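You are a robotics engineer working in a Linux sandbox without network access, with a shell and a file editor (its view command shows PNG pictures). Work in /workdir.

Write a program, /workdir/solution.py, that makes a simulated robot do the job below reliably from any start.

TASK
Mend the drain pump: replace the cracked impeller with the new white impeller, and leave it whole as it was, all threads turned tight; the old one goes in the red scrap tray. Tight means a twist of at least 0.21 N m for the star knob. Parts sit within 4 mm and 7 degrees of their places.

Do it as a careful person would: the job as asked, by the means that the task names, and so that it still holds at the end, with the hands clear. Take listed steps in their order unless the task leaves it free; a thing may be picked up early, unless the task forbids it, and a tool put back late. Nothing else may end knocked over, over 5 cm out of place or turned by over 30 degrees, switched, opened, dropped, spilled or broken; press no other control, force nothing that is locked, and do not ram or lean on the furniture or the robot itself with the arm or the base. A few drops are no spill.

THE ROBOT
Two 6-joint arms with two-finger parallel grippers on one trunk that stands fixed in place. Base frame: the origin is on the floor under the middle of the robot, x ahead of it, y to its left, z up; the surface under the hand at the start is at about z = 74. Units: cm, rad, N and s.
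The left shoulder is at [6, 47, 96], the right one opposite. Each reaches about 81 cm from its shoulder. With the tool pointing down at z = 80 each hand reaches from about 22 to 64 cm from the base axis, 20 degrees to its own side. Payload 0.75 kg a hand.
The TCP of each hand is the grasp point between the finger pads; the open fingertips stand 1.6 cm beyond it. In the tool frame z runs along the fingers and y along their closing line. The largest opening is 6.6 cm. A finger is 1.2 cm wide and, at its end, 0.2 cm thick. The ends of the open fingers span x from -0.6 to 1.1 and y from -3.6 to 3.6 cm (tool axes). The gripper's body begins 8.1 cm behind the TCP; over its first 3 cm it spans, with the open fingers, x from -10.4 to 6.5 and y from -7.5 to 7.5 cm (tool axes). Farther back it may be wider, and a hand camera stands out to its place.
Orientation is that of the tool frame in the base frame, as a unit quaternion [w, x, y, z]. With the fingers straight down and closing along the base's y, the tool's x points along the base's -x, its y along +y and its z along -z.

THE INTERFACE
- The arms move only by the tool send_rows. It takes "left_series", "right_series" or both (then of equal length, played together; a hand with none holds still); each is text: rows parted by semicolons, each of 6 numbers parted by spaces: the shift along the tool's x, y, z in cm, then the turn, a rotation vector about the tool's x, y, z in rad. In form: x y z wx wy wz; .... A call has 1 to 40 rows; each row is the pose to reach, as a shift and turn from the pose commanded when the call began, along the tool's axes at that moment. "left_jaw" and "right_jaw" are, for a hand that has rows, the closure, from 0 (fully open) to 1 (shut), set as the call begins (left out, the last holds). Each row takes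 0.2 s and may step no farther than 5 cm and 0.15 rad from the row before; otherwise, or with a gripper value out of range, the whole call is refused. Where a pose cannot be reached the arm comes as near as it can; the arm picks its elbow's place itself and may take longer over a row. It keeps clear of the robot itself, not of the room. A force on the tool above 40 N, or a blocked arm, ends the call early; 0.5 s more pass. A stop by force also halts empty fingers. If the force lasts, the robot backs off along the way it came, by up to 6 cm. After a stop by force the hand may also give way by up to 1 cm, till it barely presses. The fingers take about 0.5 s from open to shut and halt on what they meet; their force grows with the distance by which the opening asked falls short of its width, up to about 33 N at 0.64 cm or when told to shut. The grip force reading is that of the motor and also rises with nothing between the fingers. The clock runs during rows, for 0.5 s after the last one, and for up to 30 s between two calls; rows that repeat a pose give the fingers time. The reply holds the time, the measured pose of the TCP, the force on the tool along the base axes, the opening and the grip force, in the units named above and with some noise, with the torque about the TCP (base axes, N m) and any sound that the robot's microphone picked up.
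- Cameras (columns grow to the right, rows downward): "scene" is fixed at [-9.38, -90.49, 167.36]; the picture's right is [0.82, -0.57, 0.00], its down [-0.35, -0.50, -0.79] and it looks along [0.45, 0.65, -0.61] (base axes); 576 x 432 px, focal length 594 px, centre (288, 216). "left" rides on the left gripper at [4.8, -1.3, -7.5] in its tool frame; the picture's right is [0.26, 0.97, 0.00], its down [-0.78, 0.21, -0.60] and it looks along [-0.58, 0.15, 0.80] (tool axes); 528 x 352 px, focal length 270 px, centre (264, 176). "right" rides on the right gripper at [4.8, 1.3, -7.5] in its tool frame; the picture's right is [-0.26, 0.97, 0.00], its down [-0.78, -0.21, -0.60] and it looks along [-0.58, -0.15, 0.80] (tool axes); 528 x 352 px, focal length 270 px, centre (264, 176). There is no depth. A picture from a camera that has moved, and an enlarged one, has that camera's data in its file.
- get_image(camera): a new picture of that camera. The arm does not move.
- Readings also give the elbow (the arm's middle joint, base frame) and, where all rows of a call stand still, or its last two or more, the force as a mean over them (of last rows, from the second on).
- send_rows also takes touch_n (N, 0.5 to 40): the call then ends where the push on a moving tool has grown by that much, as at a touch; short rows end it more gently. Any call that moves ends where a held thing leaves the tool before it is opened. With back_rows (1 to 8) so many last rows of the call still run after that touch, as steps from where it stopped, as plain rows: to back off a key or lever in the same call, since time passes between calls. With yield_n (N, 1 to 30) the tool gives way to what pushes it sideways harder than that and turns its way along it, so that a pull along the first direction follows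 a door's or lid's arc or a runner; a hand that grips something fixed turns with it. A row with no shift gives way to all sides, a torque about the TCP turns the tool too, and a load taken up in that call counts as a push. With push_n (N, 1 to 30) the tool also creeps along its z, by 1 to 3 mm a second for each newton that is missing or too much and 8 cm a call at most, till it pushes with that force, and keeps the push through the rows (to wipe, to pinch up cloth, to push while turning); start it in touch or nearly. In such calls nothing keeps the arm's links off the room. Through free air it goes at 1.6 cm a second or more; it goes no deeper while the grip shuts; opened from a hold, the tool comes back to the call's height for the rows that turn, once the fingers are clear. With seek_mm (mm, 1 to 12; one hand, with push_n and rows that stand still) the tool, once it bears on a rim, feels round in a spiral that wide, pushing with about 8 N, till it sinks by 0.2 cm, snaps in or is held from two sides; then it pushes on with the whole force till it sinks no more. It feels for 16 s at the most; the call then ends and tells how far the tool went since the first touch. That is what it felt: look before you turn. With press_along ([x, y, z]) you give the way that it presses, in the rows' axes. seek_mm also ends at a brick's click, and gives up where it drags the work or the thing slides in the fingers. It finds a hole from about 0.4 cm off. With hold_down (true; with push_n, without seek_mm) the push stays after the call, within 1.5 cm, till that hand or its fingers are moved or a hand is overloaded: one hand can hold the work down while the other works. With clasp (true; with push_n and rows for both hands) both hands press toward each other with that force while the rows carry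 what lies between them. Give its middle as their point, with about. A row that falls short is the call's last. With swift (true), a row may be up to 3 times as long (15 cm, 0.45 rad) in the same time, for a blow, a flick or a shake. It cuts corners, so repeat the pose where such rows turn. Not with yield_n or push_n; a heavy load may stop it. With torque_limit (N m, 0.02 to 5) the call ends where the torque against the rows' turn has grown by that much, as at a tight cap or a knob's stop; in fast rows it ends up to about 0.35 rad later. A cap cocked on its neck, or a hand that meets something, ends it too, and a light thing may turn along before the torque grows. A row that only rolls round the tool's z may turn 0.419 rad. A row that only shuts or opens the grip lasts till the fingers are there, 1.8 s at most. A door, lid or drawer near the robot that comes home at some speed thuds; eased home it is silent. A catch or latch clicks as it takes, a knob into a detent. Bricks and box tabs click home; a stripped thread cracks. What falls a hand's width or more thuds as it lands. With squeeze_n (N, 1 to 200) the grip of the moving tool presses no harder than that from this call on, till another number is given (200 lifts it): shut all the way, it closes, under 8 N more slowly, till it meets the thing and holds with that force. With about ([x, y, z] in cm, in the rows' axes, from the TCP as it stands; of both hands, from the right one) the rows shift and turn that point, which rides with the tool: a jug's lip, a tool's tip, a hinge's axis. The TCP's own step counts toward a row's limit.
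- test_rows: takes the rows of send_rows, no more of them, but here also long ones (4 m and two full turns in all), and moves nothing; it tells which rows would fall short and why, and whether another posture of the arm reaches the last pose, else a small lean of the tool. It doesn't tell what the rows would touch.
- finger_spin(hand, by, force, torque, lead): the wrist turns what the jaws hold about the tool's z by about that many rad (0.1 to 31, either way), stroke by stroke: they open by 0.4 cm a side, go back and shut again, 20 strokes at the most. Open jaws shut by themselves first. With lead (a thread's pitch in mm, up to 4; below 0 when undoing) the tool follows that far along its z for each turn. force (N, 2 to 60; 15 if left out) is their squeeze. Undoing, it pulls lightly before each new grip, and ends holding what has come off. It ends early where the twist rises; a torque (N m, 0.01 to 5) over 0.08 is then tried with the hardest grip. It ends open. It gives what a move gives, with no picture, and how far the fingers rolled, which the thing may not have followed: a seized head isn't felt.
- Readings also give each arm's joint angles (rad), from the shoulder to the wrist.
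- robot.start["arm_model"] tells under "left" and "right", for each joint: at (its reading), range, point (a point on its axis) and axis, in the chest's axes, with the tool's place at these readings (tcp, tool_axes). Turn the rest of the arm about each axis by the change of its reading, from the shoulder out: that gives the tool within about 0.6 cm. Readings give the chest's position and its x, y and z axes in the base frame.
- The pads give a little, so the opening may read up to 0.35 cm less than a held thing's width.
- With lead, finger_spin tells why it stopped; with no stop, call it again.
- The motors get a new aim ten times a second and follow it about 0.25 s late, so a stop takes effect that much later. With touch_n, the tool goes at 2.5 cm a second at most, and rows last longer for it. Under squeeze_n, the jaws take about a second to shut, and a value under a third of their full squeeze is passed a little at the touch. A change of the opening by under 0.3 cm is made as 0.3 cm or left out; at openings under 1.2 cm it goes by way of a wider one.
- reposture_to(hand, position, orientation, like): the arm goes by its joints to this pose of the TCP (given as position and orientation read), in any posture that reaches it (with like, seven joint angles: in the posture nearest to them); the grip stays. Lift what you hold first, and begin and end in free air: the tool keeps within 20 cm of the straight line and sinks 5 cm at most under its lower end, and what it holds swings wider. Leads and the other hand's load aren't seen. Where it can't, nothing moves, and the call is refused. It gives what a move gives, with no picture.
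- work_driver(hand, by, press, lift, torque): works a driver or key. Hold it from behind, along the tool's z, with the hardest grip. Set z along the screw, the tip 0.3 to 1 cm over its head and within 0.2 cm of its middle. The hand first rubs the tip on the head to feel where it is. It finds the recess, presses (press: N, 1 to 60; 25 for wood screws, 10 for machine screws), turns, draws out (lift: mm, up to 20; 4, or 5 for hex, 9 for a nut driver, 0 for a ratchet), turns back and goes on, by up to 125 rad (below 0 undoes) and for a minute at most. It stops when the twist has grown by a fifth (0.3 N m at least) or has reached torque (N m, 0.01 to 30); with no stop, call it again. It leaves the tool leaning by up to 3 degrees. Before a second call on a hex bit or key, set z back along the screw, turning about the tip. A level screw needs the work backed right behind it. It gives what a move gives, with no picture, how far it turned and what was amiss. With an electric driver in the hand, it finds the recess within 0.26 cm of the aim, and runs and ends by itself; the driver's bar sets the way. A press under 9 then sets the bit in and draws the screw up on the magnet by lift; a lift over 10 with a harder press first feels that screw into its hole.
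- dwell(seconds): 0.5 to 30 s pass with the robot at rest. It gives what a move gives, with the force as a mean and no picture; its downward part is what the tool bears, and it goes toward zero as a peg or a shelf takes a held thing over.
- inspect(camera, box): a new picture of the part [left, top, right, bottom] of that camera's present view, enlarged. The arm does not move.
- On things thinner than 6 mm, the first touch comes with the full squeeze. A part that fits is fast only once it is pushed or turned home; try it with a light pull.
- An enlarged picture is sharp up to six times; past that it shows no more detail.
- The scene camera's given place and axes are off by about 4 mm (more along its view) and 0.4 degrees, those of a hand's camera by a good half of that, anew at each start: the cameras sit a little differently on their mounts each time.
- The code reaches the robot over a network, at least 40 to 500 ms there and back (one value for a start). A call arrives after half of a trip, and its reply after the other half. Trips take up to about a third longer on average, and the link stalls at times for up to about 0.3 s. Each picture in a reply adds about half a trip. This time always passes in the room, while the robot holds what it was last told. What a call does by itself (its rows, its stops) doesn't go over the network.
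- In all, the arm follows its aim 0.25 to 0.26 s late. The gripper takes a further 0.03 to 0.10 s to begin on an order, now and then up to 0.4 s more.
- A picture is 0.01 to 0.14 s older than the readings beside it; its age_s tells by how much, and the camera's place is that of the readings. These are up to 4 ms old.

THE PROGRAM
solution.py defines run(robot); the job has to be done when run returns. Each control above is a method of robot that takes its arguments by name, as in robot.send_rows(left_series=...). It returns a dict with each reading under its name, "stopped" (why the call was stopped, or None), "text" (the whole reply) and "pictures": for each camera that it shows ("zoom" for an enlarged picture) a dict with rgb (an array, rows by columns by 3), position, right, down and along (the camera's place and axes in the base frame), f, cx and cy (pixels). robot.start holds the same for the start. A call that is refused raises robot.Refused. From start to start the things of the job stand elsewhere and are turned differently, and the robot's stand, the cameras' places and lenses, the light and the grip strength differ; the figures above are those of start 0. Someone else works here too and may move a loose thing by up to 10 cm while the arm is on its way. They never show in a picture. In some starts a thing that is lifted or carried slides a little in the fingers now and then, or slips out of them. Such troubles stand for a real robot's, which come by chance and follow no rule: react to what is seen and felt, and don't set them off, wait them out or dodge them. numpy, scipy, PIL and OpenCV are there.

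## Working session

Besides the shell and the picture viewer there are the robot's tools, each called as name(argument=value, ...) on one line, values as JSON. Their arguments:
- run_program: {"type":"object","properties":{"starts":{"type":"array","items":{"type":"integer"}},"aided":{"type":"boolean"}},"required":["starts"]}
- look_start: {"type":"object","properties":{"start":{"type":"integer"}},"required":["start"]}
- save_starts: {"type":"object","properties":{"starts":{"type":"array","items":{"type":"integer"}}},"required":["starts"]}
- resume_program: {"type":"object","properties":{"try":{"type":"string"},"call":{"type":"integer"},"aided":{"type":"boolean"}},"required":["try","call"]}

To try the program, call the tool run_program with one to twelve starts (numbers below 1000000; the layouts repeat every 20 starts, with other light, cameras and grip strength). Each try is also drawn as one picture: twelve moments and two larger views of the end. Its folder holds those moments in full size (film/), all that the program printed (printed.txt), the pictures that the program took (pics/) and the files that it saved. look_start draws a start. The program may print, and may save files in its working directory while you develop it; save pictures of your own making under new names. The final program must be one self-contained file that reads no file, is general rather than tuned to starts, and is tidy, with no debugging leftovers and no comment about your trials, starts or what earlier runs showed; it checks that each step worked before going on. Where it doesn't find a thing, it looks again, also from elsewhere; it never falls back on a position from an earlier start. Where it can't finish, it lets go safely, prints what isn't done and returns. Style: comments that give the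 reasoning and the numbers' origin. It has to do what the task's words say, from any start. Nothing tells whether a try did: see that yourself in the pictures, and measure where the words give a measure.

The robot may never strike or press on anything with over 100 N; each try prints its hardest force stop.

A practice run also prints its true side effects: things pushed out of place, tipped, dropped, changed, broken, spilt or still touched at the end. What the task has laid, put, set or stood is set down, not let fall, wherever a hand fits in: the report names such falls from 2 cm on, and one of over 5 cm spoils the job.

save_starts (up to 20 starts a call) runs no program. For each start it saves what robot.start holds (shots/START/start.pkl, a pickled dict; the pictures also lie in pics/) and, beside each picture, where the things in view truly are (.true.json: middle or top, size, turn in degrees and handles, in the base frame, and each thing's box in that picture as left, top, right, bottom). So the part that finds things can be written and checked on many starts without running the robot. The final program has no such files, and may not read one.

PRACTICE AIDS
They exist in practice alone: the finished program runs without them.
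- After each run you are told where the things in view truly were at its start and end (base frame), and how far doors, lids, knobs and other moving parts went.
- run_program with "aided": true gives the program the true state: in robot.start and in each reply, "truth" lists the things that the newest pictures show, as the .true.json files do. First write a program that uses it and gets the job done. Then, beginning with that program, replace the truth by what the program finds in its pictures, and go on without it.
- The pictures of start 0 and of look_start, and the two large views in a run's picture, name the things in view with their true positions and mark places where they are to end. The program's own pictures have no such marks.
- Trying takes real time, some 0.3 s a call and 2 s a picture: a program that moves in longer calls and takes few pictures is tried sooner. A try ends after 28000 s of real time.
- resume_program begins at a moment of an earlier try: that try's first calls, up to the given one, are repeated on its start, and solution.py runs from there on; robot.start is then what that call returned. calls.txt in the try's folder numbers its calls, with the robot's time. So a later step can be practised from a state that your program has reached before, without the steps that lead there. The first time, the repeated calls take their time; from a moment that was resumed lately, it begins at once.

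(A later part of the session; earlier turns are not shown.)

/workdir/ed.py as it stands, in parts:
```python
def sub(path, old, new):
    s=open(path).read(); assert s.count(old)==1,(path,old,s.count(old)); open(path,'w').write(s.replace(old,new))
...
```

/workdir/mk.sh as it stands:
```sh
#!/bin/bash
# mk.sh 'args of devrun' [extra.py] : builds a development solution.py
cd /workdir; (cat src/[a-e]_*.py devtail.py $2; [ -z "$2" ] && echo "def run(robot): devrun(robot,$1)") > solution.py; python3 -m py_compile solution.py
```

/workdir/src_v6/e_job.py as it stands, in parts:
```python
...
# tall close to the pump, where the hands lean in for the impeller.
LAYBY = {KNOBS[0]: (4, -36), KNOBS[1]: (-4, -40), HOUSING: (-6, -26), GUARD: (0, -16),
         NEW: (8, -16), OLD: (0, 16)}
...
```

```bash
cd /workdir; grep -n -B42 -A25 "Setback in" runs/066_start66/log.txt | cut -c1-190; grep -n -B52 -A8 "Setback in" runs/066_start73/log.txt | cut -c1-190
```

```text
122-   #170 r shut t 435.1 [33.09 -9.45 85.42] gap 3.12 F [-1.8 -1.8 -0.6] M [0.12, -0.13, -0.07] q6 1.950
123-   #171 r roll -4.19 False t 441.8 [33.11 -9.44 85.47] gap 3.12 F [-1.  -0.4  0.1] M [0.07, 0.03, -0.13] q6 -2.231
124-   #174 r obs pump True 0.86/520 [ 33.01 -15.19  74.  ] y-1.4 t0.0
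125-      mounted second knob True 0.79/184 [-0.01  0.02  0.3 ] y35.0 t0.4
126-   #175 settled [ 0.06 -0.18  0.43] mm
127-   #176 r shut t 452.6 [33.13 -9.47 85.45] gap 3.12 F [-0.3 -1.5 -0.3] M [0.07, -0.09, 0.02] q6 1.958
128-   #177 r roll -4.19 False t 458.4 [33.19 -9.42 85.54] gap 3.12 F [-0.5 -0.5  0.4] M [-0.08, -0.04, -0.06] q6 -2.227
129-   #180 r obs pump True 0.87/515 [ 33.   -15.19  74.  ] y-1.3 t0.0
130-      mounted second knob True 0.82/185 [-0.01  0.01  0.36] y34.7 t0.2
131-   #182 settled [-0.54 -0.45 -0.24] mm
132-   #183 r shut t 471.1 [33.09 -9.47 85.43] gap 3.12 F [ 0.   0.  -0.2] M [0.02, -0.05, 0.0] q6 1.962
133-   #184 r roll -4.19 False t 477.7 [33.09 -9.43 85.48] gap 3.12 F [0.6 1.  0.1] M [-0.08, 0.05, -0.06] q6 -2.222
134-   #187 r obs pump True 0.87/513 [ 33.   -15.17  74.  ] y-1.3 t0.0
135-      mounted second knob True 0.81/180 [-0.02  0.02  0.44] y34.0 t0.3
136-   #188 settled [-0.05 -0.18 -0.41] mm
137-   #189 r shut t 488.5 [33.11 -9.44 85.5 ] gap 3.12 F [-1.  -0.4  0.3] M [0.01, -0.07, -0.03] q6 1.972
138-   #190 r roll -4.19 False t 493.2 [33.17 -9.49 85.62] gap 3.12 F [-1.1 -2.1  0.2] M [0.06, -0.01, -0.08] q6 -2.206
139-   #193 r obs pump True 0.86/510 [ 32.98 -15.14  74.  ] y-1.2 t0.0
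140-      mounted second knob True 0.78/180 [-0.02  0.02  0.55] y33.4 t0.3
141-   #194 settled [-0.46  0.09 -0.05] mm
142-   #195 r shut t 504.4 [33.04 -9.37 85.7 ] gap 3.12 F [ 0.4 -0.1  2.4] M [-0.16, 0.16, 0.0] q6 1.981
143-   #196 r roll -4.19 False t 509.4 [33.14 -9.5  85.7 ] gap 3.12 F [-1.1 -1.5  0. ] M [0.02, -0.02, -0.13] q6 -2.197
144-   #199 r obs pump True 0.86/509 [ 33.01 -15.19  74.  ] y-1.1 t0.0
145-      mounted second knob True 0.83/181 [-0.01  0.01  0.6 ] y32.8 t0.2
146-   #201 settled [ 0.02 -0.38  0.2 ] mm
147-   #202 r shut t 522.1 [33.06 -9.5  85.72] gap 3.12 F [-0.2  0.1 -0.2] M [0.09, -0.13, -0.02] q6 1.990
148-   #203 r roll -4.19 False t 527.1 [33.06 -9.47 85.77] gap 3.12 F [-2.9 -1.8  0. ] M [0.02, -0.02, -0.09] q6 -2.192
149-   #206 r obs pump True 0.85/511 [ 32.98 -15.18  74.  ] y-1.1 t0.0
150-      mounted second knob True 0.81/183 [-0.01  0.01  0.62] y32.3 t0.2
151-   #207 settled [-0.51 -0.67  0.21] mm
152-   #208 r shut t 538.0 [33.03 -9.39 85.74] gap 3.12 F [-0.3 -1.9  0.3] M [0.01, 0.01, 0.02] q6 2.000
153-   #209 r roll -4.19 False t 542.2 [33.13 -9.44 85.83] gap 3.12 F [ 0.  -1.  -0.4] M [0.06, -0.06, -0.07] q6 -2.182
154-   #212 r obs pump True 0.86/510 [ 32.98 -15.17  74.  ] y-1.1 t0.0
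155-      mounted second knob True 0.81/182 [-0.03  0.01  0.66] y31.3 t0.3
156-   #213 settled [-0.18  0.31  0.48] mm
157-   #214 r shut t 553.0 [33.02 -9.41 85.81] gap 3.12 F [0.2 0.1 0.8] M [-0.02, -0.04, 0.04] q6 2.016
158-   #215 r roll -4.19 False t 557.6 [33.09 -9.45 85.81] gap 3.12 F [0.8 1.4 0. ] M [-0.07, 0.06, -0.03] q6 -2.162
159-   #216 r shut t 559.5 [33.05 -9.52 85.81] gap 3.08 F [-1.3 -1.8 -0.2] M [0.04, -0.03, -0.04] q6 -2.164
160-   #217 hold second knob True 0.89/140 [-0.02  0.01 -5.32] y-150.5 t0.9
161-   #219 hold second knob True 0.86/136 [-0.05  0.02 -6.35] y-150.1 t0.8
162-   #219 r obs pump True 0.81/602 [ 32.98 -15.16  74.  ] y-1.1 t0.0
163-      over seat [-0.04 -0.02  0.48] y31.1 t0.8
164:>>>> Setback in taking off the second knob : the second knob doesn't come off
165-     at take_off:1490
166-CKPT 3_1 220
167-      truth motor [33.9, -15.0, 77.5] y-91.0 t0 | guard [33.9, -15.0, 80.7] y-91.0 t0 | housing [32.5, -15.0, 82.6] y-91.0 t0 | impeller [46.1, -36.7, 75.7] y-78.0 t26 | knob [34.0, -9.3
168-=== STEP 3 taking off the second knob attempt 1 cpu 14
169-   #228 r obs pump True 0.90/279 [ 32.98 -15.15  74.  ] y-1.2 t0.0
170---- recovered ['cracked impeller', 'lint guard', 'housing', 'second knob']
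171-   #230 r obs pump True 0.84/516 [ 32.98 -15.14  74.  ] y-1.2 t0.0
172-      mounted second knob True 0.90/106 [0.   0.   0.53] y32.0 t0.5
173-   #231 settled [-0.02 -0.06 -0.8 ] mm
174-   #232 r obs pump True 0.84/519 [ 32.98 -15.14  74.  ] y-1.2 t0.0
175-      mounted second knob True 0.87/136 [-0.01  0.02  0.62] y32.2 t0.4
176-   #234 settled [ 0.25 -0.25 -0.17] mm
177-   #235 r shut t 599.0 [33.16 -9.33 85.85] gap 3.12 F [ 1.   0.1 -0.4] M [0.11, -0.11, 0.04] q6 2.002
178-   #236 r roll -4.19 False t 602.8 [32.97 -9.42 85.79] gap 3.12 F [-0.1 -0.5 -0.7] M [-0.03, -0.05, -0.01] q6 -2.175
179-   #239 r obs pump True 0.87/499 [ 32.96 -15.13  74.  ] y-1.2 t0.0
180-      mounted second knob True 0.80/184 [0.02 0.04 0.59] y32.1 t0.6
181-   #242 settled [-0.49 -0.33  0.45] mm
182-   #243 r shut t 617.3 [33.07 -9.37 85.74] gap 3.12 F [0.1 0.9 0.7] M [-0.07, 0.11, 0.04] q6 2.004
183-   #244 r roll -4.19 False t 621.1 [33.06 -9.41 85.74] gap 3.12 F [ 0.6  1.6 -0.2] M [-0.13, 0.03, -0.04] q6 -2.178
184-   #245 r shut t 622.9 [33.07 -9.4  85.78] gap 3.08 F [ 0.8  1.2 -0.2] M [-0.08, 0.04, -0.02] q6 -2.178
185-   #246 hold second knob True 0.91/139 [ 0.03 -0.02 -5.29] y-150.6 t0.6
186-   #248 hold second knob True 0.89/140 [ 0.03 -0.01 -5.3 ] y-150.6 t0.6
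187-   #248 r obs pump True 0.81/612 [ 32.96 -15.13  74.  ] y-1.3 t0.0
188-      over seat [0.07 0.2  1.84] y31.1 t1.4
189-   #254 hold second knob True 0.91/144 [ 0.03 -0.02 -5.27] y-150.3 t0.3
272-   #362 hold white impeller True 0.78/301 [ 0.02 -0.   -2.03] y0.1 t0.7
273-   #362 r obs pump True 0.79/579 [ 34.57 -14.83  74.01] y0.1 t0.0
274-      over seat [0.05 0.   0.21] y90.0 t0.1
275-   #363 r push [ -0.  -0. -10.] goal [ 34.62 -14.82  81.84] t 912.3 [ 34.57 -14.88  81.79] gap 3.67 F [-1.1 -1.3  9.7] M [0.02, 0.01, 0.01] q6 -0.778
276-   !!#364 send_rows {} heard: snap
277-   #364 r push [ -0.  -0. -18.] goal [ 34.62 -14.82  81.84] t 915.0 [ 34.57 -14.87  81.71] gap 3.67 F [ 1.8 -0.5 17.8] M [0.1, -0.07, 0.02] q6 -0.778
278-   #365 hold white impeller True 0.81/304 [ 0.03 -0.   -2.03] y-0.1 t1.0
279-   #365 r obs pump True 0.80/576 [ 34.57 -14.83  74.01] y0.1 t0.0
280-      over seat [ 0.   -0.03  0.09] y89.7 t0.2
281-   #369 r obs pump True 0.87/802 [ 34.57 -14.83  74.01] y0.1 t0.0
282-      mounted white impeller True 0.91/246 [-0.01 -0.06  0.17] y89.8 t0.5
283-      truth motor [34.2, -15.0, 77.5] y-90.0 t0 | housing [26.5, -40.9, 77.3] y-90.0 t0 | impeller [34.2, -15.0, 80.6] y-90.0 t0 | knob [30.0, -55.0, 76.5] y23.0 t0 | knob [37.9, -51.1, 
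284-CKPT 8 369
285-=== STEP 8 fitting the lint guard attempt 0 cpu 23
286-   #372 spot lint guard [ 34.59 -30.8   74.01] [(0.92, 222), (0.92, 222), (0.92, 221), (0.78, 220), (0.79, 216), (0.77, 223)] [ 34.52 -30.86  74.01] y0.4 t0.5
287-   #374 spot lint guard [ 34.52 -31.13  73.59] [(0.94, 304), (0.94, 304), (0.71, 303), (0.68, 307), (0.68, 304), (0.68, 301)] [ 34.49 -30.82  74.02] y0.3 t0.3
288-   #374 r obs lint guard True 0.94/304 [ 34.48 -30.82  74.02] y0.3 t0.3
289-      truth guard [34.0, -30.9, 75.4] y-90.0 t0
290-   #377 r obs lint guard True 0.95/461 [ 34.51 -30.8   74.06] y0.1 t0.1
291-   #379 settled [0.3  0.83 0.08] mm
292-   #380 r obs lint guard True 0.88/598 [ 34.52 -30.81  74.06] y0.2 t0.1
293-   #381 settled [-0.09  0.32 -0.17] mm
294-   #382 r shut t 951.7 [ 34.53 -30.81  76.66] gap 5.05 F [-1.2  0.5  0.1] M [0.0, -0.01, 0.0] q6 0.450
295-   #383 hold lint guard True 0.79/674 [-0.03 -0.01 -2.59] y0.8 t0.3
296-   #386 hold lint guard True 0.77/672 [-0.03 -0.01 -2.59] y1.0 t0.3
297-   #386 r obs pump True 0.83/418 [ 34.56 -14.82  74.  ] y0.1 t0.0
298-      over seat [-0.04  0.04  5.48] y0.5 t0.3
299-   #388 settled [0.54 1.95 0.43] mm
300-   #389 hold lint guard True 0.78/668 [-0.02 -0.01 -2.6 ] y0.8 t0.3
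301-   #389 r obs pump True 0.82/441 [ 34.56 -14.82  74.  ] y0.1 t0.0
302-      over seat [0.1  0.23 2.58] y-0.3 t0.6
303-   #393 settled [-1.02 -0.1  -0.84] mm
304-   #394 hold lint guard True 0.78/673 [-0.02 -0.01 -2.61] y0.3 t0.3
305-   #394 r obs pump True 0.85/457 [ 34.56 -14.82  74.  ] y0.1 t0.0
306-      over seat [-0.07 -0.02  0.84] y-0.4 t0.3
307-   #395 r push [-0. -0. -3.] goal [ 34.59 -14.81  81.91] t 977.8 [ 34.54 -14.94  81.9 ] gap 5.05 F [-1.6 -0.7  2.1] M [-0.03, -0.06, -0.03] q6 0.785
308-   #396 hold lint guard True 0.72/667 [ 0.  -0.  -2.6] y0.1 t1.1
309-   #396 r obs pump True 0.82/468 [ 34.56 -14.82  74.  ] y0.1 t0.0
310-      over seat [-0.07 -0.09  0.  ] y-0.3 t0.7
311-   #400 r obs pump True 0.89/963 [ 34.56 -14.82  74.  ] y0.1 t0.0
312-      mounted lint guard True 0.91/512 [-0.08 -0.06 -0.01] y-0.1 t0.8
313-      truth motor [34.2, -15.0, 77.5] y-90.0 t0 | guard [34.1, -15.1, 80.7] y-91.0 t0 | housing [26.5, -40.9, 77.3] y-90.0 t0 | impeller [34.2, -15.0, 80.6] y-90.0 t0 | knob [30.0, -55.0
314-CKPT 9 400
315-=== STEP 9 fitting the housing attempt 0 cpu 27
316-   #403 spot housing [ 28.58 -40.81  74.  ] [(0.83, 321), (0.83, 321), (0.82, 318), (0.82, 320), (0.82, 320), (0.79, 312)] [ 28.51 -40.78  74.19] y0.0 t0.1
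317-   #405 spot housing [ 27.69 -40.78  73.78] [(0.84, 421), (0.84, 421), (0.79, 395), (0.66, 394), (0.67, 382), (0.64, 404)] [ 28.62 -40.78  74.19] y-0.1 t0.3
318-   #405 r obs housing True 0.84/421 [ 28.61 -40.78  74.19] y-0.1 t0.3
319-      truth housing [26.5, -40.9, 77.3] y-90.0 t0
320-   #408 r obs housing True 0.80/494 [ 28.6  -40.79  74.16] y-0.1 t0.3
321-   #411 settled [-0.64  0.78 -0.3 ] mm
322-   #412 r obs housing False 0.09/586 [ 28.6  -40.79  74.16] y-0.1 t0.3
323-   FAIL see the housing isn't where it was share 0.09 586
324:>>>> Setback in fitting the housing : the housing isn't where it was
325-     at fit_housing:1679 > put_on:1658 > fetch:1275 > reach:1204 > see:978
326-CKPT 9_1 412
327-      truth motor [34.2, -15.0, 77.5] y-90.0 t0 | housing [26.0, -47.5, 77.3] y-90.0 t0 | impeller [34.2, -15.0, 80.6] y-90.0 t0 | knob [30.0, -55.0, 76.5] y23.0 t0 | knob [37.9, -51.1, 
328-=== STEP 9 fitting the housing attempt 1 cpu 30
329-   #419 r obs pump True 0.90/230 [ 34.56 -14.82  74.  ] y0.1 t0.0
330---- recovered ['white impeller', 'lint guard']
331-   #421 spot housing [ 28.6  -40.79  74.  ] [(0.83, 317), (0.82, 316), (0.82, 315), (0.82, 315), (0.78, 302), (0.78, 297)] [ 28.27 -47.31  74.29] y0.6 t0.6
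332-   #423 spot housing [ 27.42 -47.32  73.85] [(0.84, 417), (0.84, 417), (0.79, 397), (0.66, 379), (0.64, 396), (0.64, 377)] [ 28.25 -47.41  74.23] y0.6 t0.2
--
360-   #448 r obs pump True 0.85/206 [ 34.56 -14.83  74.01] y0.1 t0.0
361-      over seat [-0.06 -0.09  0.7 ] y-0.0 t0.5
362-   #449 r push [-0. -0. -3.] goal [ 34.53 -14.83  85.18] t 1093.9 [ 34.53 -14.76  85.24] gap 2.7 F [0.6 1.7 4.7] M [-0.26, 0.06, 0.01] q6 0.768
363-   #450 hold housing True 0.85/540 [ 0.12 -0.01 -5.87] y-0.2 t0.9
364-   #450 r obs pump True 0.87/230 [ 34.56 -14.83  74.  ] y0.1 t0.0
365-      over seat [-0.01  0.05  0.03] y0.0 t0.1
366-   #454 r obs pump True 0.84/712 [ 34.56 -14.84  74.  ] y0.1 t0.0
367-      mounted housing True 0.84/551 [-0.04  0.02  0.04] y0.1 t0.0
368-      truth motor [34.2, -15.0, 77.5] y-90.0 t0 | guard [34.1, -15.1, 80.7] y-91.0 t0 | housing [32.7, -15.0, 82.6] y-90.0 t0 | impeller [34.2, -15.0, 80.6] y-90.0 t0 | knob [30.0, -55.0
369-CKPT 10 454
370-=== STEP 10 screwing on the first knob attempt 0 cpu 39
371-   #456 spot first knob [ 38.55 -50.87  74.  ] [(0.92, 64), (0.92, 64), (0.92, 64), (0.93, 61), (0.93, 60), (0.91, 63)] [ 38.7  -50.84  74.24] y33.1 t0.1
372-   #458 spot first knob [ 38.7  -50.83  73.83] [(0.93, 88), (0.94, 85), (0.92, 86), (0.9, 83), (0.4, 78)] [ 38.67 -50.98  73.82] y30.3 t0.8
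373-   #458 r obs first knob True 0.93/85 [ 38.7  -50.99  73.71] y30.6 t1.0
374-      truth knob [30.0, -55.0, 76.5] y23.0 t0 | knob [37.9, -51.1, 76.5] y24.0 t0
375-   #461 r obs first knob True 0.95/101 [ 38.65 -50.92  73.99] y31.1 t0.4
376-   #463 settled [ 0.8   0.28 -0.01] mm
377-   #464 r obs first knob True 0.88/139 [ 38.64 -50.96  74.  ] y31.2 t0.3
378-   #465 settled [ 0.02 -0.47 -0.38] mm
379-   #466 r shut t 1126.3 [ 38.75 -50.95  79.11] gap 3.1 F [ 0.  -0.3  0.5] M [0.03, -0.01, 0.04] q6 -0.202
380-   #467 hold first knob True 0.86/140 [-0.02 -0.05 -5.25] y30.3 t1.6
381-   #470 hold first knob True 0.84/143 [ 0.01 -0.08 -5.31] y30.5 t1.8
382-   #470 r obs pump True 0.90/495 [ 34.57 -14.83  74.  ] y0.1 t0.0
383-      over seat [-0.01 -0.15  5.46] y60.4 t0.6
384-   #472 settled [-0.32  0.09 -0.46] mm
385-   #473 hold first knob True 0.86/139 [-0.   -0.07 -5.29] y29.8 t1.7
386-   #473 r obs pump True 0.91/474 [ 34.57 -14.83  74.  ] y0.1 t0.0
387-      over seat [-0.04  0.02  3.04] y59.3 t0.1
388-   #475 settled [0.28 0.3  0.36] mm
389-   #476 hold first knob True 0.86/141 [-0.01 -0.07 -5.28] y29.7 t1.7
390-   #476 r obs pump True 0.88/470 [ 34.57 -14.83  74.  ] y0.1 t0.0
391-      over seat [-0.01 -0.02  1.45] y60.0 t0.2
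392-   #477 r push [-0. -0. -3.] goal [ 34.47 -20.6   85.83] t 1149.0 [ 34.54 -20.64  86.08] gap 3.1 F [-1.  -0.5  3.1] M [0.04, -0.09, 0.0] q6 0.155
393-   #478 hold first knob True 0.83/147 [-0.23 -0.09 -5.23] y30.0 t4.6
394-   #478 r obs pump True 0.88/478 [ 34.57 -14.83  74.  ] y0.1 t0.0
395-      over seat [-0.12 -0.13  0.89] y60.1 t2.6
396-   #482 settled [-0.44 -0.16  0.43] mm
397-   #483 hold first knob True 0.86/145 [-0.23 -0.09 -5.24] y30.3 t4.8
398-   #483 r obs pump True 0.88/474 [ 34.57 -14.83  74.  ] y0.1 t0.0
399-      over seat [-0.05 -0.02  1.48] y60.1 t0.3
400-   #484 r push [-0. -0. -3.] goal [ 34.42 -20.63  85.8 ] t 1161.0 [ 34.39 -20.65  86.02] gap 3.1 F [-1.2 -1.6  5.7] M [-0.09, 0.01, 0.03] q6 0.173
401-   #485 hold first knob True 0.84/153 [-0.39 -0.11 -5.2 ] y30.5 t6.9
402-   #485 r obs pump True 0.86/474 [ 34.57 -14.83  74.  ] y0.1 t0.0
403-      over seat [-0.16 -0.11  0.87] y60.0 t2.0
404-   #489 settled [-0.8   0.47 -0.39] mm
405-   #490 hold first knob True 0.86/152 [-0.44 -0.1  -5.17] y30.3 t7.2
406-   #490 r obs pump True 0.87/472 [ 34.57 -14.83  74.  ] y0.1 t0.0
407-      over seat [-0.07  0.03  1.47] y59.8 t0.4
408-   #491 r push [-0. -0. -3.] goal [ 34.41 -20.63  85.74] t 1173.0 [ 34.34 -20.64  86.03] gap 3.1 F [-0.9 -0.3  3. ] M [-0.08, 0.05, -0.04] q6 0.192
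409-   #492 hold first knob True 0.84/153 [-0.56 -0.1  -5.13] y30.2 t8.8
410-   #492 r obs pump True 0.85/479 [ 34.57 -14.83  74.  ] y0.1 t0.0
411-      over seat [-0.16 -0.02  0.92] y59.7 t1.5
412:>>>> Setback in screwing on the first knob : the first knob doesn't go down onto its seat
413-     at screw_on:1688 > lower_onto_pump:1629
414-CKPT 10_1 493
415-      truth motor [34.2, -15.0, 77.5] y-90.0 t0 | housing [32.7, -15.0, 82.6] y-90.0 t0 | impeller [34.2, -15.0, 80.6] y-90.0 t0 | knob [30.0, -55.0, 76.5] y23.0 t0 | knob [34.1, -20.6, 
416-=== STEP 10 screwing on the first knob attempt 1 cpu 41
417-   #500 hold first knob True 0.81/154 [-0.45 -0.09 -5.12] y30.3 t7.3
418-   #501 r push [-0. -0. -2.] goal [ 38.33 -50.92  79.04] t 1193.7 [ 38.59 -50.92  79.08] gap 3.1 F [1.6 0.7 4.7] M [0.06, 0.12, 0.07] q6 -0.916
419-   #507 r obs pump True 0.88/276 [ 34.57 -14.83  74.  ] y0.1 t0.0
420---- recovered ['white impeller', 'lint guard', 'housing']
```

```bash
cd /workdir; python3 - <<'E'
from ed import *
sub('src/e_job.py',"KNOBS[1]: (-4, -40)","KNOBS[1]: (-5, -38)")
E
./mk.sh "'066_start62','11_1',11"
```

```text
(no output)
```

resume_program(try="066_start62", call=579, aided=true)

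```text
start 62: the program ran to its end; ended at 1893 s after 184 calls; force stops 0; side effects: none; picture: runs/068_start62/film.png
truly, at the start (base frame, cm): pump motor middle [49.0, -9.0, 77.5], turned -90.0 degrees; pump housing middle [47.6, -9.0, 82.6], turned -90.0 degrees; white impeller middle [53.0, -30.5, 75.8], turned -90.0 degrees; star knob middle [49.0, -3.3, 82.5], turned -90.0 degrees; star knob middle [49.0, -14.7, 82.5], turned -90.0 degrees; scrap top [53.0, 16.0, 74.4], turned -90.0 degrees; red scrap tray middle [53.0, 16.0, 75.2], turned -90.0 degrees; spares board middle [53.0, -34.0, 75.1], turned -90.0 degrees
truly, at the end (base frame, cm): pump motor middle [34.2, -15.4, 77.5], turned -94.0 degrees; lint guard middle [34.2, -15.5, 80.7], turned -94.0 degrees; pump housing middle [32.9, -15.3, 82.6], turned -93.0 degrees; star knob middle [34.6, -9.7, 82.5], turned 19.0 degrees; star knob middle [33.9, -21.1, 82.5], turned 21.0 degrees; cracked impeller middle [54.1, 15.5, 75.4], turned -33.0 degrees; scrap top [53.3, 15.8, 74.4], turned -90.0 degrees; spares board middle [53.0, -34.0, 75.1], turned -90.0 degrees; red scrap tray middle [53.3, 15.8, 75.2], turned -90.0 degrees; drain pump leaflet middle [78.7, -15.9, 87.3], turned -96.0 degrees
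#759 The second knob is tight at 0.35 N m.
#763 done up to 12 cpu 21
```

```bash
cd /workdir; cut -c1-200 runs/068_start62/log.txt | head -120
```

```text
=== STEP 11 screwing on the second knob attempt 1 cpu 1
   #586 r obs pump True 0.82/217 [ 34.08 -15.49  74.01] y-4.2 t0.1
--- recovered ['white impeller', 'lint guard', 'housing', 'first knob']
   #588 spot second knob [ 30.2  -55.5   74.01] [(0.86, 80), (0.86, 75), (0.81, 75), (0.81, 72), (0.74, 76), (0.59, 76)] [ 31.8  -55.79  74.94] y127.3 t80.5
   #590 spot second knob [ 29.77 -52.64  73.62] [(0.8, 97), (0.77, 98), (0.59, 97), (0.52, 98), (0.48, 99), (0.46, 101)] [ 31.86 -55.77  74.62] y-176.2 t80.0
   #590 r obs second knob True 0.83/98 [ 31.85 -55.81  74.56] y-172.6 t79.9
      truth knob [30.6, -53.6, 75.3] y38.0 t79 | knob [34.0, -21.2, 82.5] y20.0 t0
   !!#591 test_rows {} every row is in reach
   !!#592 test_rows {} every row is in reach
   #595 spot second knob [ 29.8  -52.68  73.29] [(0.82, 132), (0.81, 132), (0.78, 132), (0.75, 133), (0.54, 136), (0.41, 128)] [ 31.71 -55.59  74.59] y-167.4 t76.9
   #595 r obs second knob True 0.85/133 [ 31.71 -55.59  74.59] y-167.3 t76.8
   !!#596 test_rows {} every row is in reach
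   !!#597 test_rows {} every row is in reach
   #599 r obs second knob True 0.89/131 [ 31.73 -55.62  74.62] y-167.4 t77.1
   #602 settled [ 0.38 -0.33  0.24] mm
   #603 r obs second knob True 0.72/175 [ 31.74 -55.59  74.6 ] y-167.4 t76.9
   #606 settled [ 0.76 -0.87  0.11] mm
   #607 r shut t 1523.2 [ 29.19 -51.72  76.5 ] gap 2.89 F [ 1.5 -0.2  0.7] M [0.0, 0.07, -0.01] q6 -2.328
   #608 hold second knob True 0.78/190 [-4.81 -0.01 -1.55] y54.7 t81.2
   !!#609 test_rows {} every row is in reach
   !!#610 test_rows {} every row is in reach
   #614 hold second knob True 0.82/184 [-4.76 -0.07 -1.71] y57.4 t79.8
   #615 r push [-0. -0. -2.] goal [ 30.32 -55.29  78.88] t 1541.3 [ 30.24 -55.26  78.87] gap 2.89 F [-1.   1.8  2.2] M [-0.07, -0.02, -0.06] q6 -2.695
   #621 spot second knob [ 29.09 -57.41  74.01] [(0.87, 74), (0.84, 73), (0.81, 74), (0.79, 72), (0.72, 66), (0.71, 66)] [ 28.72 -58.63  74.69] y104.4 t78.9
   #623 spot second knob [ 30.58 -55.4   73.42] [(0.89, 105), (0.89, 104), (0.84, 102), (0.83, 104), (0.78, 96), (0.5, 98)] [ 28.69 -58.67  74.66] y56.9 t77.9
   #623 r obs second knob True 0.89/106 [ 28.7  -58.67  74.64] y56.7 t77.8
      truth knob [30.2, -56.4, 75.3] y-27.0 t79 | knob [34.0, -21.2, 82.5] y20.0 t0
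   !!#624 test_rows {} every row is in reach
   !!#625 test_rows {} every row is in reach
   #628 spot second knob [ 30.62 -55.49  73.38] [(0.82, 129), (0.79, 137), (0.81, 129), (0.72, 138), (0.4, 141), (0.37, 162)] [ 28.5  -58.69  74.68] y58.6 t79.9
   #628 r obs second knob True 0.80/135 [ 28.48 -58.66  74.61] y57.6 t78.3
   !!#629 test_rows {} every row is in reach
   !!#630 test_rows {} every row is in reach
   #632 r obs second knob True 0.82/139 [ 28.5  -58.65  74.63] y57.6 t78.3
   #634 settled [-0.4  -0.24 -0.82] mm
   #635 r obs second knob True 0.74/187 [ 28.48 -58.68  74.64] y57.8 t78.4
   #637 settled [ 0.43 -0.7   0.22] mm
   #638 r shut t 1593.5 [ 31.26 -54.37  76.09] gap 2.89 F [0.1 0.5 0.3] M [0.0, 0.05, 0.06] q6 -0.403
   #639 hold second knob True 0.84/196 [-3.47  0.06 -3.97] y-1.5 t44.0
   !!#640 test_rows {} every row is in reach
   !!#641 test_rows {} every row is in reach
   #643 hold second knob True 0.79/194 [-3.77 -0.04 -3.6 ] y-2.5 t50.2
   #644 r push [-0. -0. -2.] goal [ 30.18 -55.49  79.21] t 1605.2 [ 30.31 -55.76  79.28] gap 2.89 F [ 1.6 -0.1  0.2] M [0.08, -0.01, 0.0] q6 -2.782
   #650 spot second knob [ 30.08 -55.92  74.01] [(0.92, 61), (0.88, 64), (0.91, 60), (0.89, 61), (0.9, 59), (0.89, 60)] [ 30.19 -55.97  74.12] y33.9 t0.7
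   #652 spot second knob [ 30.15 -55.95  73.71] [(0.88, 83), (0.88, 83), (0.87, 84), (0.42, 84), (0.39, 76)] [ 30.13 -56.06  73.76] y32.6 t0.5
   #652 r obs second knob True 0.90/84 [ 30.17 -56.08  73.67] y32.9 t0.5
      truth knob [30.4, -55.9, 76.5] y-34.0 t0 | knob [34.0, -21.2, 82.5] y20.0 t0
   #655 r obs second knob True 0.83/102 [ 30.16 -55.98  73.87] y32.9 t0.3
   #658 settled [-1.24  0.53 -0.87] mm
   #659 r obs second knob True 0.82/136 [ 30.17 -55.98  73.87] y32.9 t0.6
   #662 settled [-0.6   0.11  0.02] mm
   #663 r shut t 1648.8 [ 30.2  -55.97  79.02] gap 3.1 F [-1.8 -1.3  0.8] M [0.04, -0.03, 0.04] q6 -0.367
   #664 hold second knob True 0.79/144 [-0.05 -0.03 -5.14] y30.1 t1.1
   #668 hold second knob True 0.80/145 [-0.01 -0.03 -5.16] y30.1 t0.2
   #668 r obs pump True 0.84/266 [ 34.06 -15.48  74.01] y-4.2 t0.1
      over seat [-0.24  0.09  5.26] y119.9 t1.1
   #670 settled [-0.54  0.05 -0.95] mm
   #671 hold second knob True 0.77/146 [-0.01 -0.02 -5.16] y30.2 t0.3
   #671 r obs pump True 0.85/294 [ 34.06 -15.47  74.01] y-4.2 t0.1
      over seat [-0.05 -0.03  2.95] y120.1 t0.3
   #673 settled [ 0.27  0.11 -0.55] mm
   #674 hold second knob True 0.78/147 [-0.01 -0.02 -5.16] y30.2 t0.3
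   #674 r obs pump True 0.88/325 [ 34.06 -15.47  74.01] y-4.2 t0.1
      over seat [0.01 0.   1.4 ] y119.8 t0.0
   #675 r push [-0. -0. -3.] goal [34.44 -9.8  85.73] t 1676.8 [34.39 -9.81 85.57] gap 3.1 F [-1.2 -1.9 -0.1] M [0.01, -0.05, -0.03] q6 -0.545
   #676 hold second knob True 0.79/143 [-0.   -0.02 -5.16] y29.9 t0.3
   #676 r obs pump True 0.84/348 [ 34.06 -15.48  74.01] y-4.2 t0.1
      over seat [-0.05 -0.    0.45] y119.9 t0.2
   #677 r roll 2.09 False t 1679.8 [34.3  -9.88 85.6 ] gap 3.1 F [ 1.2  1.2 -3. ] M [-0.14, 0.09, 0.06] q6 1.545
   #680 r obs pump True 0.63/523 [ 34.04 -15.46  74.01] y-3.2 t0.1
      mounted second knob True 0.82/175 [-0.04 -0.03  0.54] y119.6 t0.5
   #682 settled [-0.11  0.09  0.39] mm
   #683 r shut t 1694.3 [34.23 -9.83 85.69] gap 3.12 F [0.9 1.2 0.4] M [-0.06, 0.13, 0.04] q6 -1.600
   #684 r push [-0. -0. -3.] goal [34.23 -9.83 85.69] t 1696.3 [34.25 -9.8  85.69] gap 3.12 F [1.2 1.3 3.8] M [-0.17, 0.12, 0.02] q6 -1.600
   #685 r roll 4.19 False t 1700.4 [34.27 -9.89 85.64] gap 3.12 F [ 1.   1.3 -0.3] M [-0.08, -0.02, 0.09] q6 2.574
   #688 r obs pump True 0.69/524 [ 34.03 -15.42  74.01] y-3.2 t0.1
      mounted second knob True 0.82/174 [-0.02 -0.    0.55] y120.5 t0.5
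   #692 settled [-0.32  0.74  1.35] mm
   #693 r shut t 1719.3 [34.21 -9.79 85.74] gap 3.12 F [-0.7 -0.1  1.5] M [-0.09, 0.02, -0.01] q6 -1.618
   #694 r push [-0. -0. -3.] goal [34.21 -9.79 85.74] t 1721.3 [34.21 -9.79 85.74] gap 3.12 F [ 1.2  1.1 -0.2] M [0.13, -0.09, -0.01] q6 -1.620
   #695 r roll 4.19 False t 1725.3 [34.27 -9.88 85.74] gap 3.12 F [0.2 0.8 1.5] M [-0.02, 0.17, 0.06] q6 2.564
   #698 r obs pump True 0.68/530 [ 34.01 -15.4   74.01] y-2.9 t0.1
      mounted second knob True 0.81/171 [-0.03 -0.01  0.46] y120.7 t0.5
   #699 settled [-0.31 -0.24 -0.25] mm
   #700 r shut t 1738.3 [34.24 -9.8  85.49] gap 3.12 F [-0.2  1.  -1.1] M [-0.04, -0.03, 0.01] q6 -1.625
   #701 r push [-0. -0. -3.] goal [34.24 -9.8  85.49] t 1740.3 [34.26 -9.77 85.49] gap 3.12 F [1.7 1.7 3.4] M [-0.16, 0.08, 0.02] q6 -1.625
   #702 r roll 4.19 False t 1744.3 [34.23 -9.73 85.44] gap 3.12 F [ 1.3  0.5 -0.7] M [0.14, 0.05, 0.08] q6 2.557
   #705 r obs pump True 0.64/499 [ 34.   -15.41  74.01] y-2.9 t0.1
      mounted second knob True 0.83/182 [-0.04 -0.01  0.41] y121.3 t0.5
   #706 settled [-0.05  0.01  0.41] mm
   #707 r shut t 1757.1 [34.28 -9.8  85.56] gap 3.12 F [ 0.8 -0.4  1.1] M [-0.09, 0.01, 0.01] q6 -1.639
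   #708 r push [-0. -0. -3.] goal [34.28 -9.8  85.56] t 1759.1 [34.28 -9.8  85.56] gap 3.12 F [-0.1  1.   3.3] M [-0.09, 0.05, 0.01] q6 -1.639
   #709 r roll 4.19 False t 1764.3 [34.18 -9.71 85.51] gap 3.12 F [2.3 2.5 2.9] M [-0.04, 0.23, 0.05] q6 2.545
   #712 r obs pump True 0.67/516 [ 33.96 -15.38  74.01] y-2.9 t0.1
      mounted second knob True 0.84/176 [-0.05 -0.01  0.34] y121.9 t0.4
   #713 settled [ 0.13 -0.31  0.85] mm
   #714 r shut t 1777.2 [34.16 -9.78 85.54] gap 3.12 F [-1.3 -1.7  0.3] M [0.15, -0.15, -0.02] q6 -1.648
   #715 r push [-0. -0. -3.] goal [34.16 -9.78 85.54] t 1779.2 [34.16 -9.78 85.54] gap 3.12 F [0.7 0.7 1.9] M [0.1, -0.07, -0.05] q6 -1.648
   #716 r roll 4.19 False t 1784.8 [34.25 -9.79 85.51] gap 3.12 F [ 1.7 -0.5 -0.3] M [0.06, 0.08, 0.07] q6 2.532
   #719 r obs pump True 0.65/503 [ 34.   -15.41  74.01] y-3.1 t0.1
      mounted second knob True 0.81/178 [-0.04 -0.02  0.3 ] y122.8 t0.4
   #721 settled [0.64 0.78 0.6 ] mm
   #722 r shut t 1800.1 [34.24 -9.77 85.47] gap 3.12 F [0.2 0.2 0.3] M [-0.13, 0.08, -0.04] q6 -1.662
   #723 r push [-0. -0. -3.] goal [34.24 -9.77 85.47] t 1802.1 [34.25 -9.76 85.44] gap 3.12 F [1.  1.2 4.2] M [-0.16, 0.04, -0.01] q6 -1.662
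   #724 r roll 4.19 False t 1806.5 [34.27 -9.75 85.44] gap 3.12 F [2.1 0.3 3.3] M [-0.1, 0.18, 0.1] q6 2.519
   #727 r obs pump True 0.67/505 [ 33.99 -15.4   74.01] y-3.1 t0.1
      mounted second knob True 0.82/174 [-0.04 -0.01  0.23] y123.6 t0.4
   #728 settled [-0.07 -0.67 -0.61] mm
   #729 r shut t 1818.7 [34.24 -9.79 85.25] gap 3.08 F [1.2 1.5 0.4] M [-0.18, 0.06, 0.02] q6 -1.672
   #730 r push [-0. -0. -3.] goal [34.24 -9.79 85.25] t 1820.8 [34.24 -9.79 85.25] gap 3.08 F [0.9 1.8 4.6] M [-0.31, 0.19, 0.01] q6 -1.672
   #731 r roll 4.19 False t 1825.2 [34.24 -9.78 85.2 ] gap 3.08 F [ 0.6 -1.  -0.1] M [0.11, 0.0, 0.05] q6 2.506
   #734 r obs pump True 0.63/487 [ 34.   -15.41  74.01] y-3.1 t0.1
      mounted second knob True 0.82/179 [-0.06 -0.01  0.15] y123.8 t0.4
   #735 settled [-0.48  0.52 -0.16] mm
   #736 r shut t 1837.3 [34.2  -9.69 85.33] gap 3.08 F [ 0.1 -0.1 -0.2] M [-0.04, -0.01, 0.03] q6 -1.681
   #737 r push [-0. -0. -3.] goal [34.2  -9.69 85.33] t 1839.4 [34.28 -9.75 85.33] gap 3.08 F [-0.6 -0.6  2.6] M [-0.11, 0.02, 0.0] q6 -1.681
   #738 r roll 4.19 False t 1843.8 [34.21 -9.76 85.19] gap 3.08 F [ 0.5 -0.6 -0.5] M [-0.09, 0.3, 0.08] q6 2.498
   #741 r obs pump True 0.63/484 [ 33.99 -15.37  74.01] y-3.3 t0.1
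      mounted second knob True 0.85/180 [-0.09 -0.01  0.09] y124.6 t0.4
   #742 settled [0.38 0.19 0.98] mm
```

```bash
cd /workdir; ./mk.sh None; rm -rf src_v7; cp -r src src_v7
```

```text
(no output)
```

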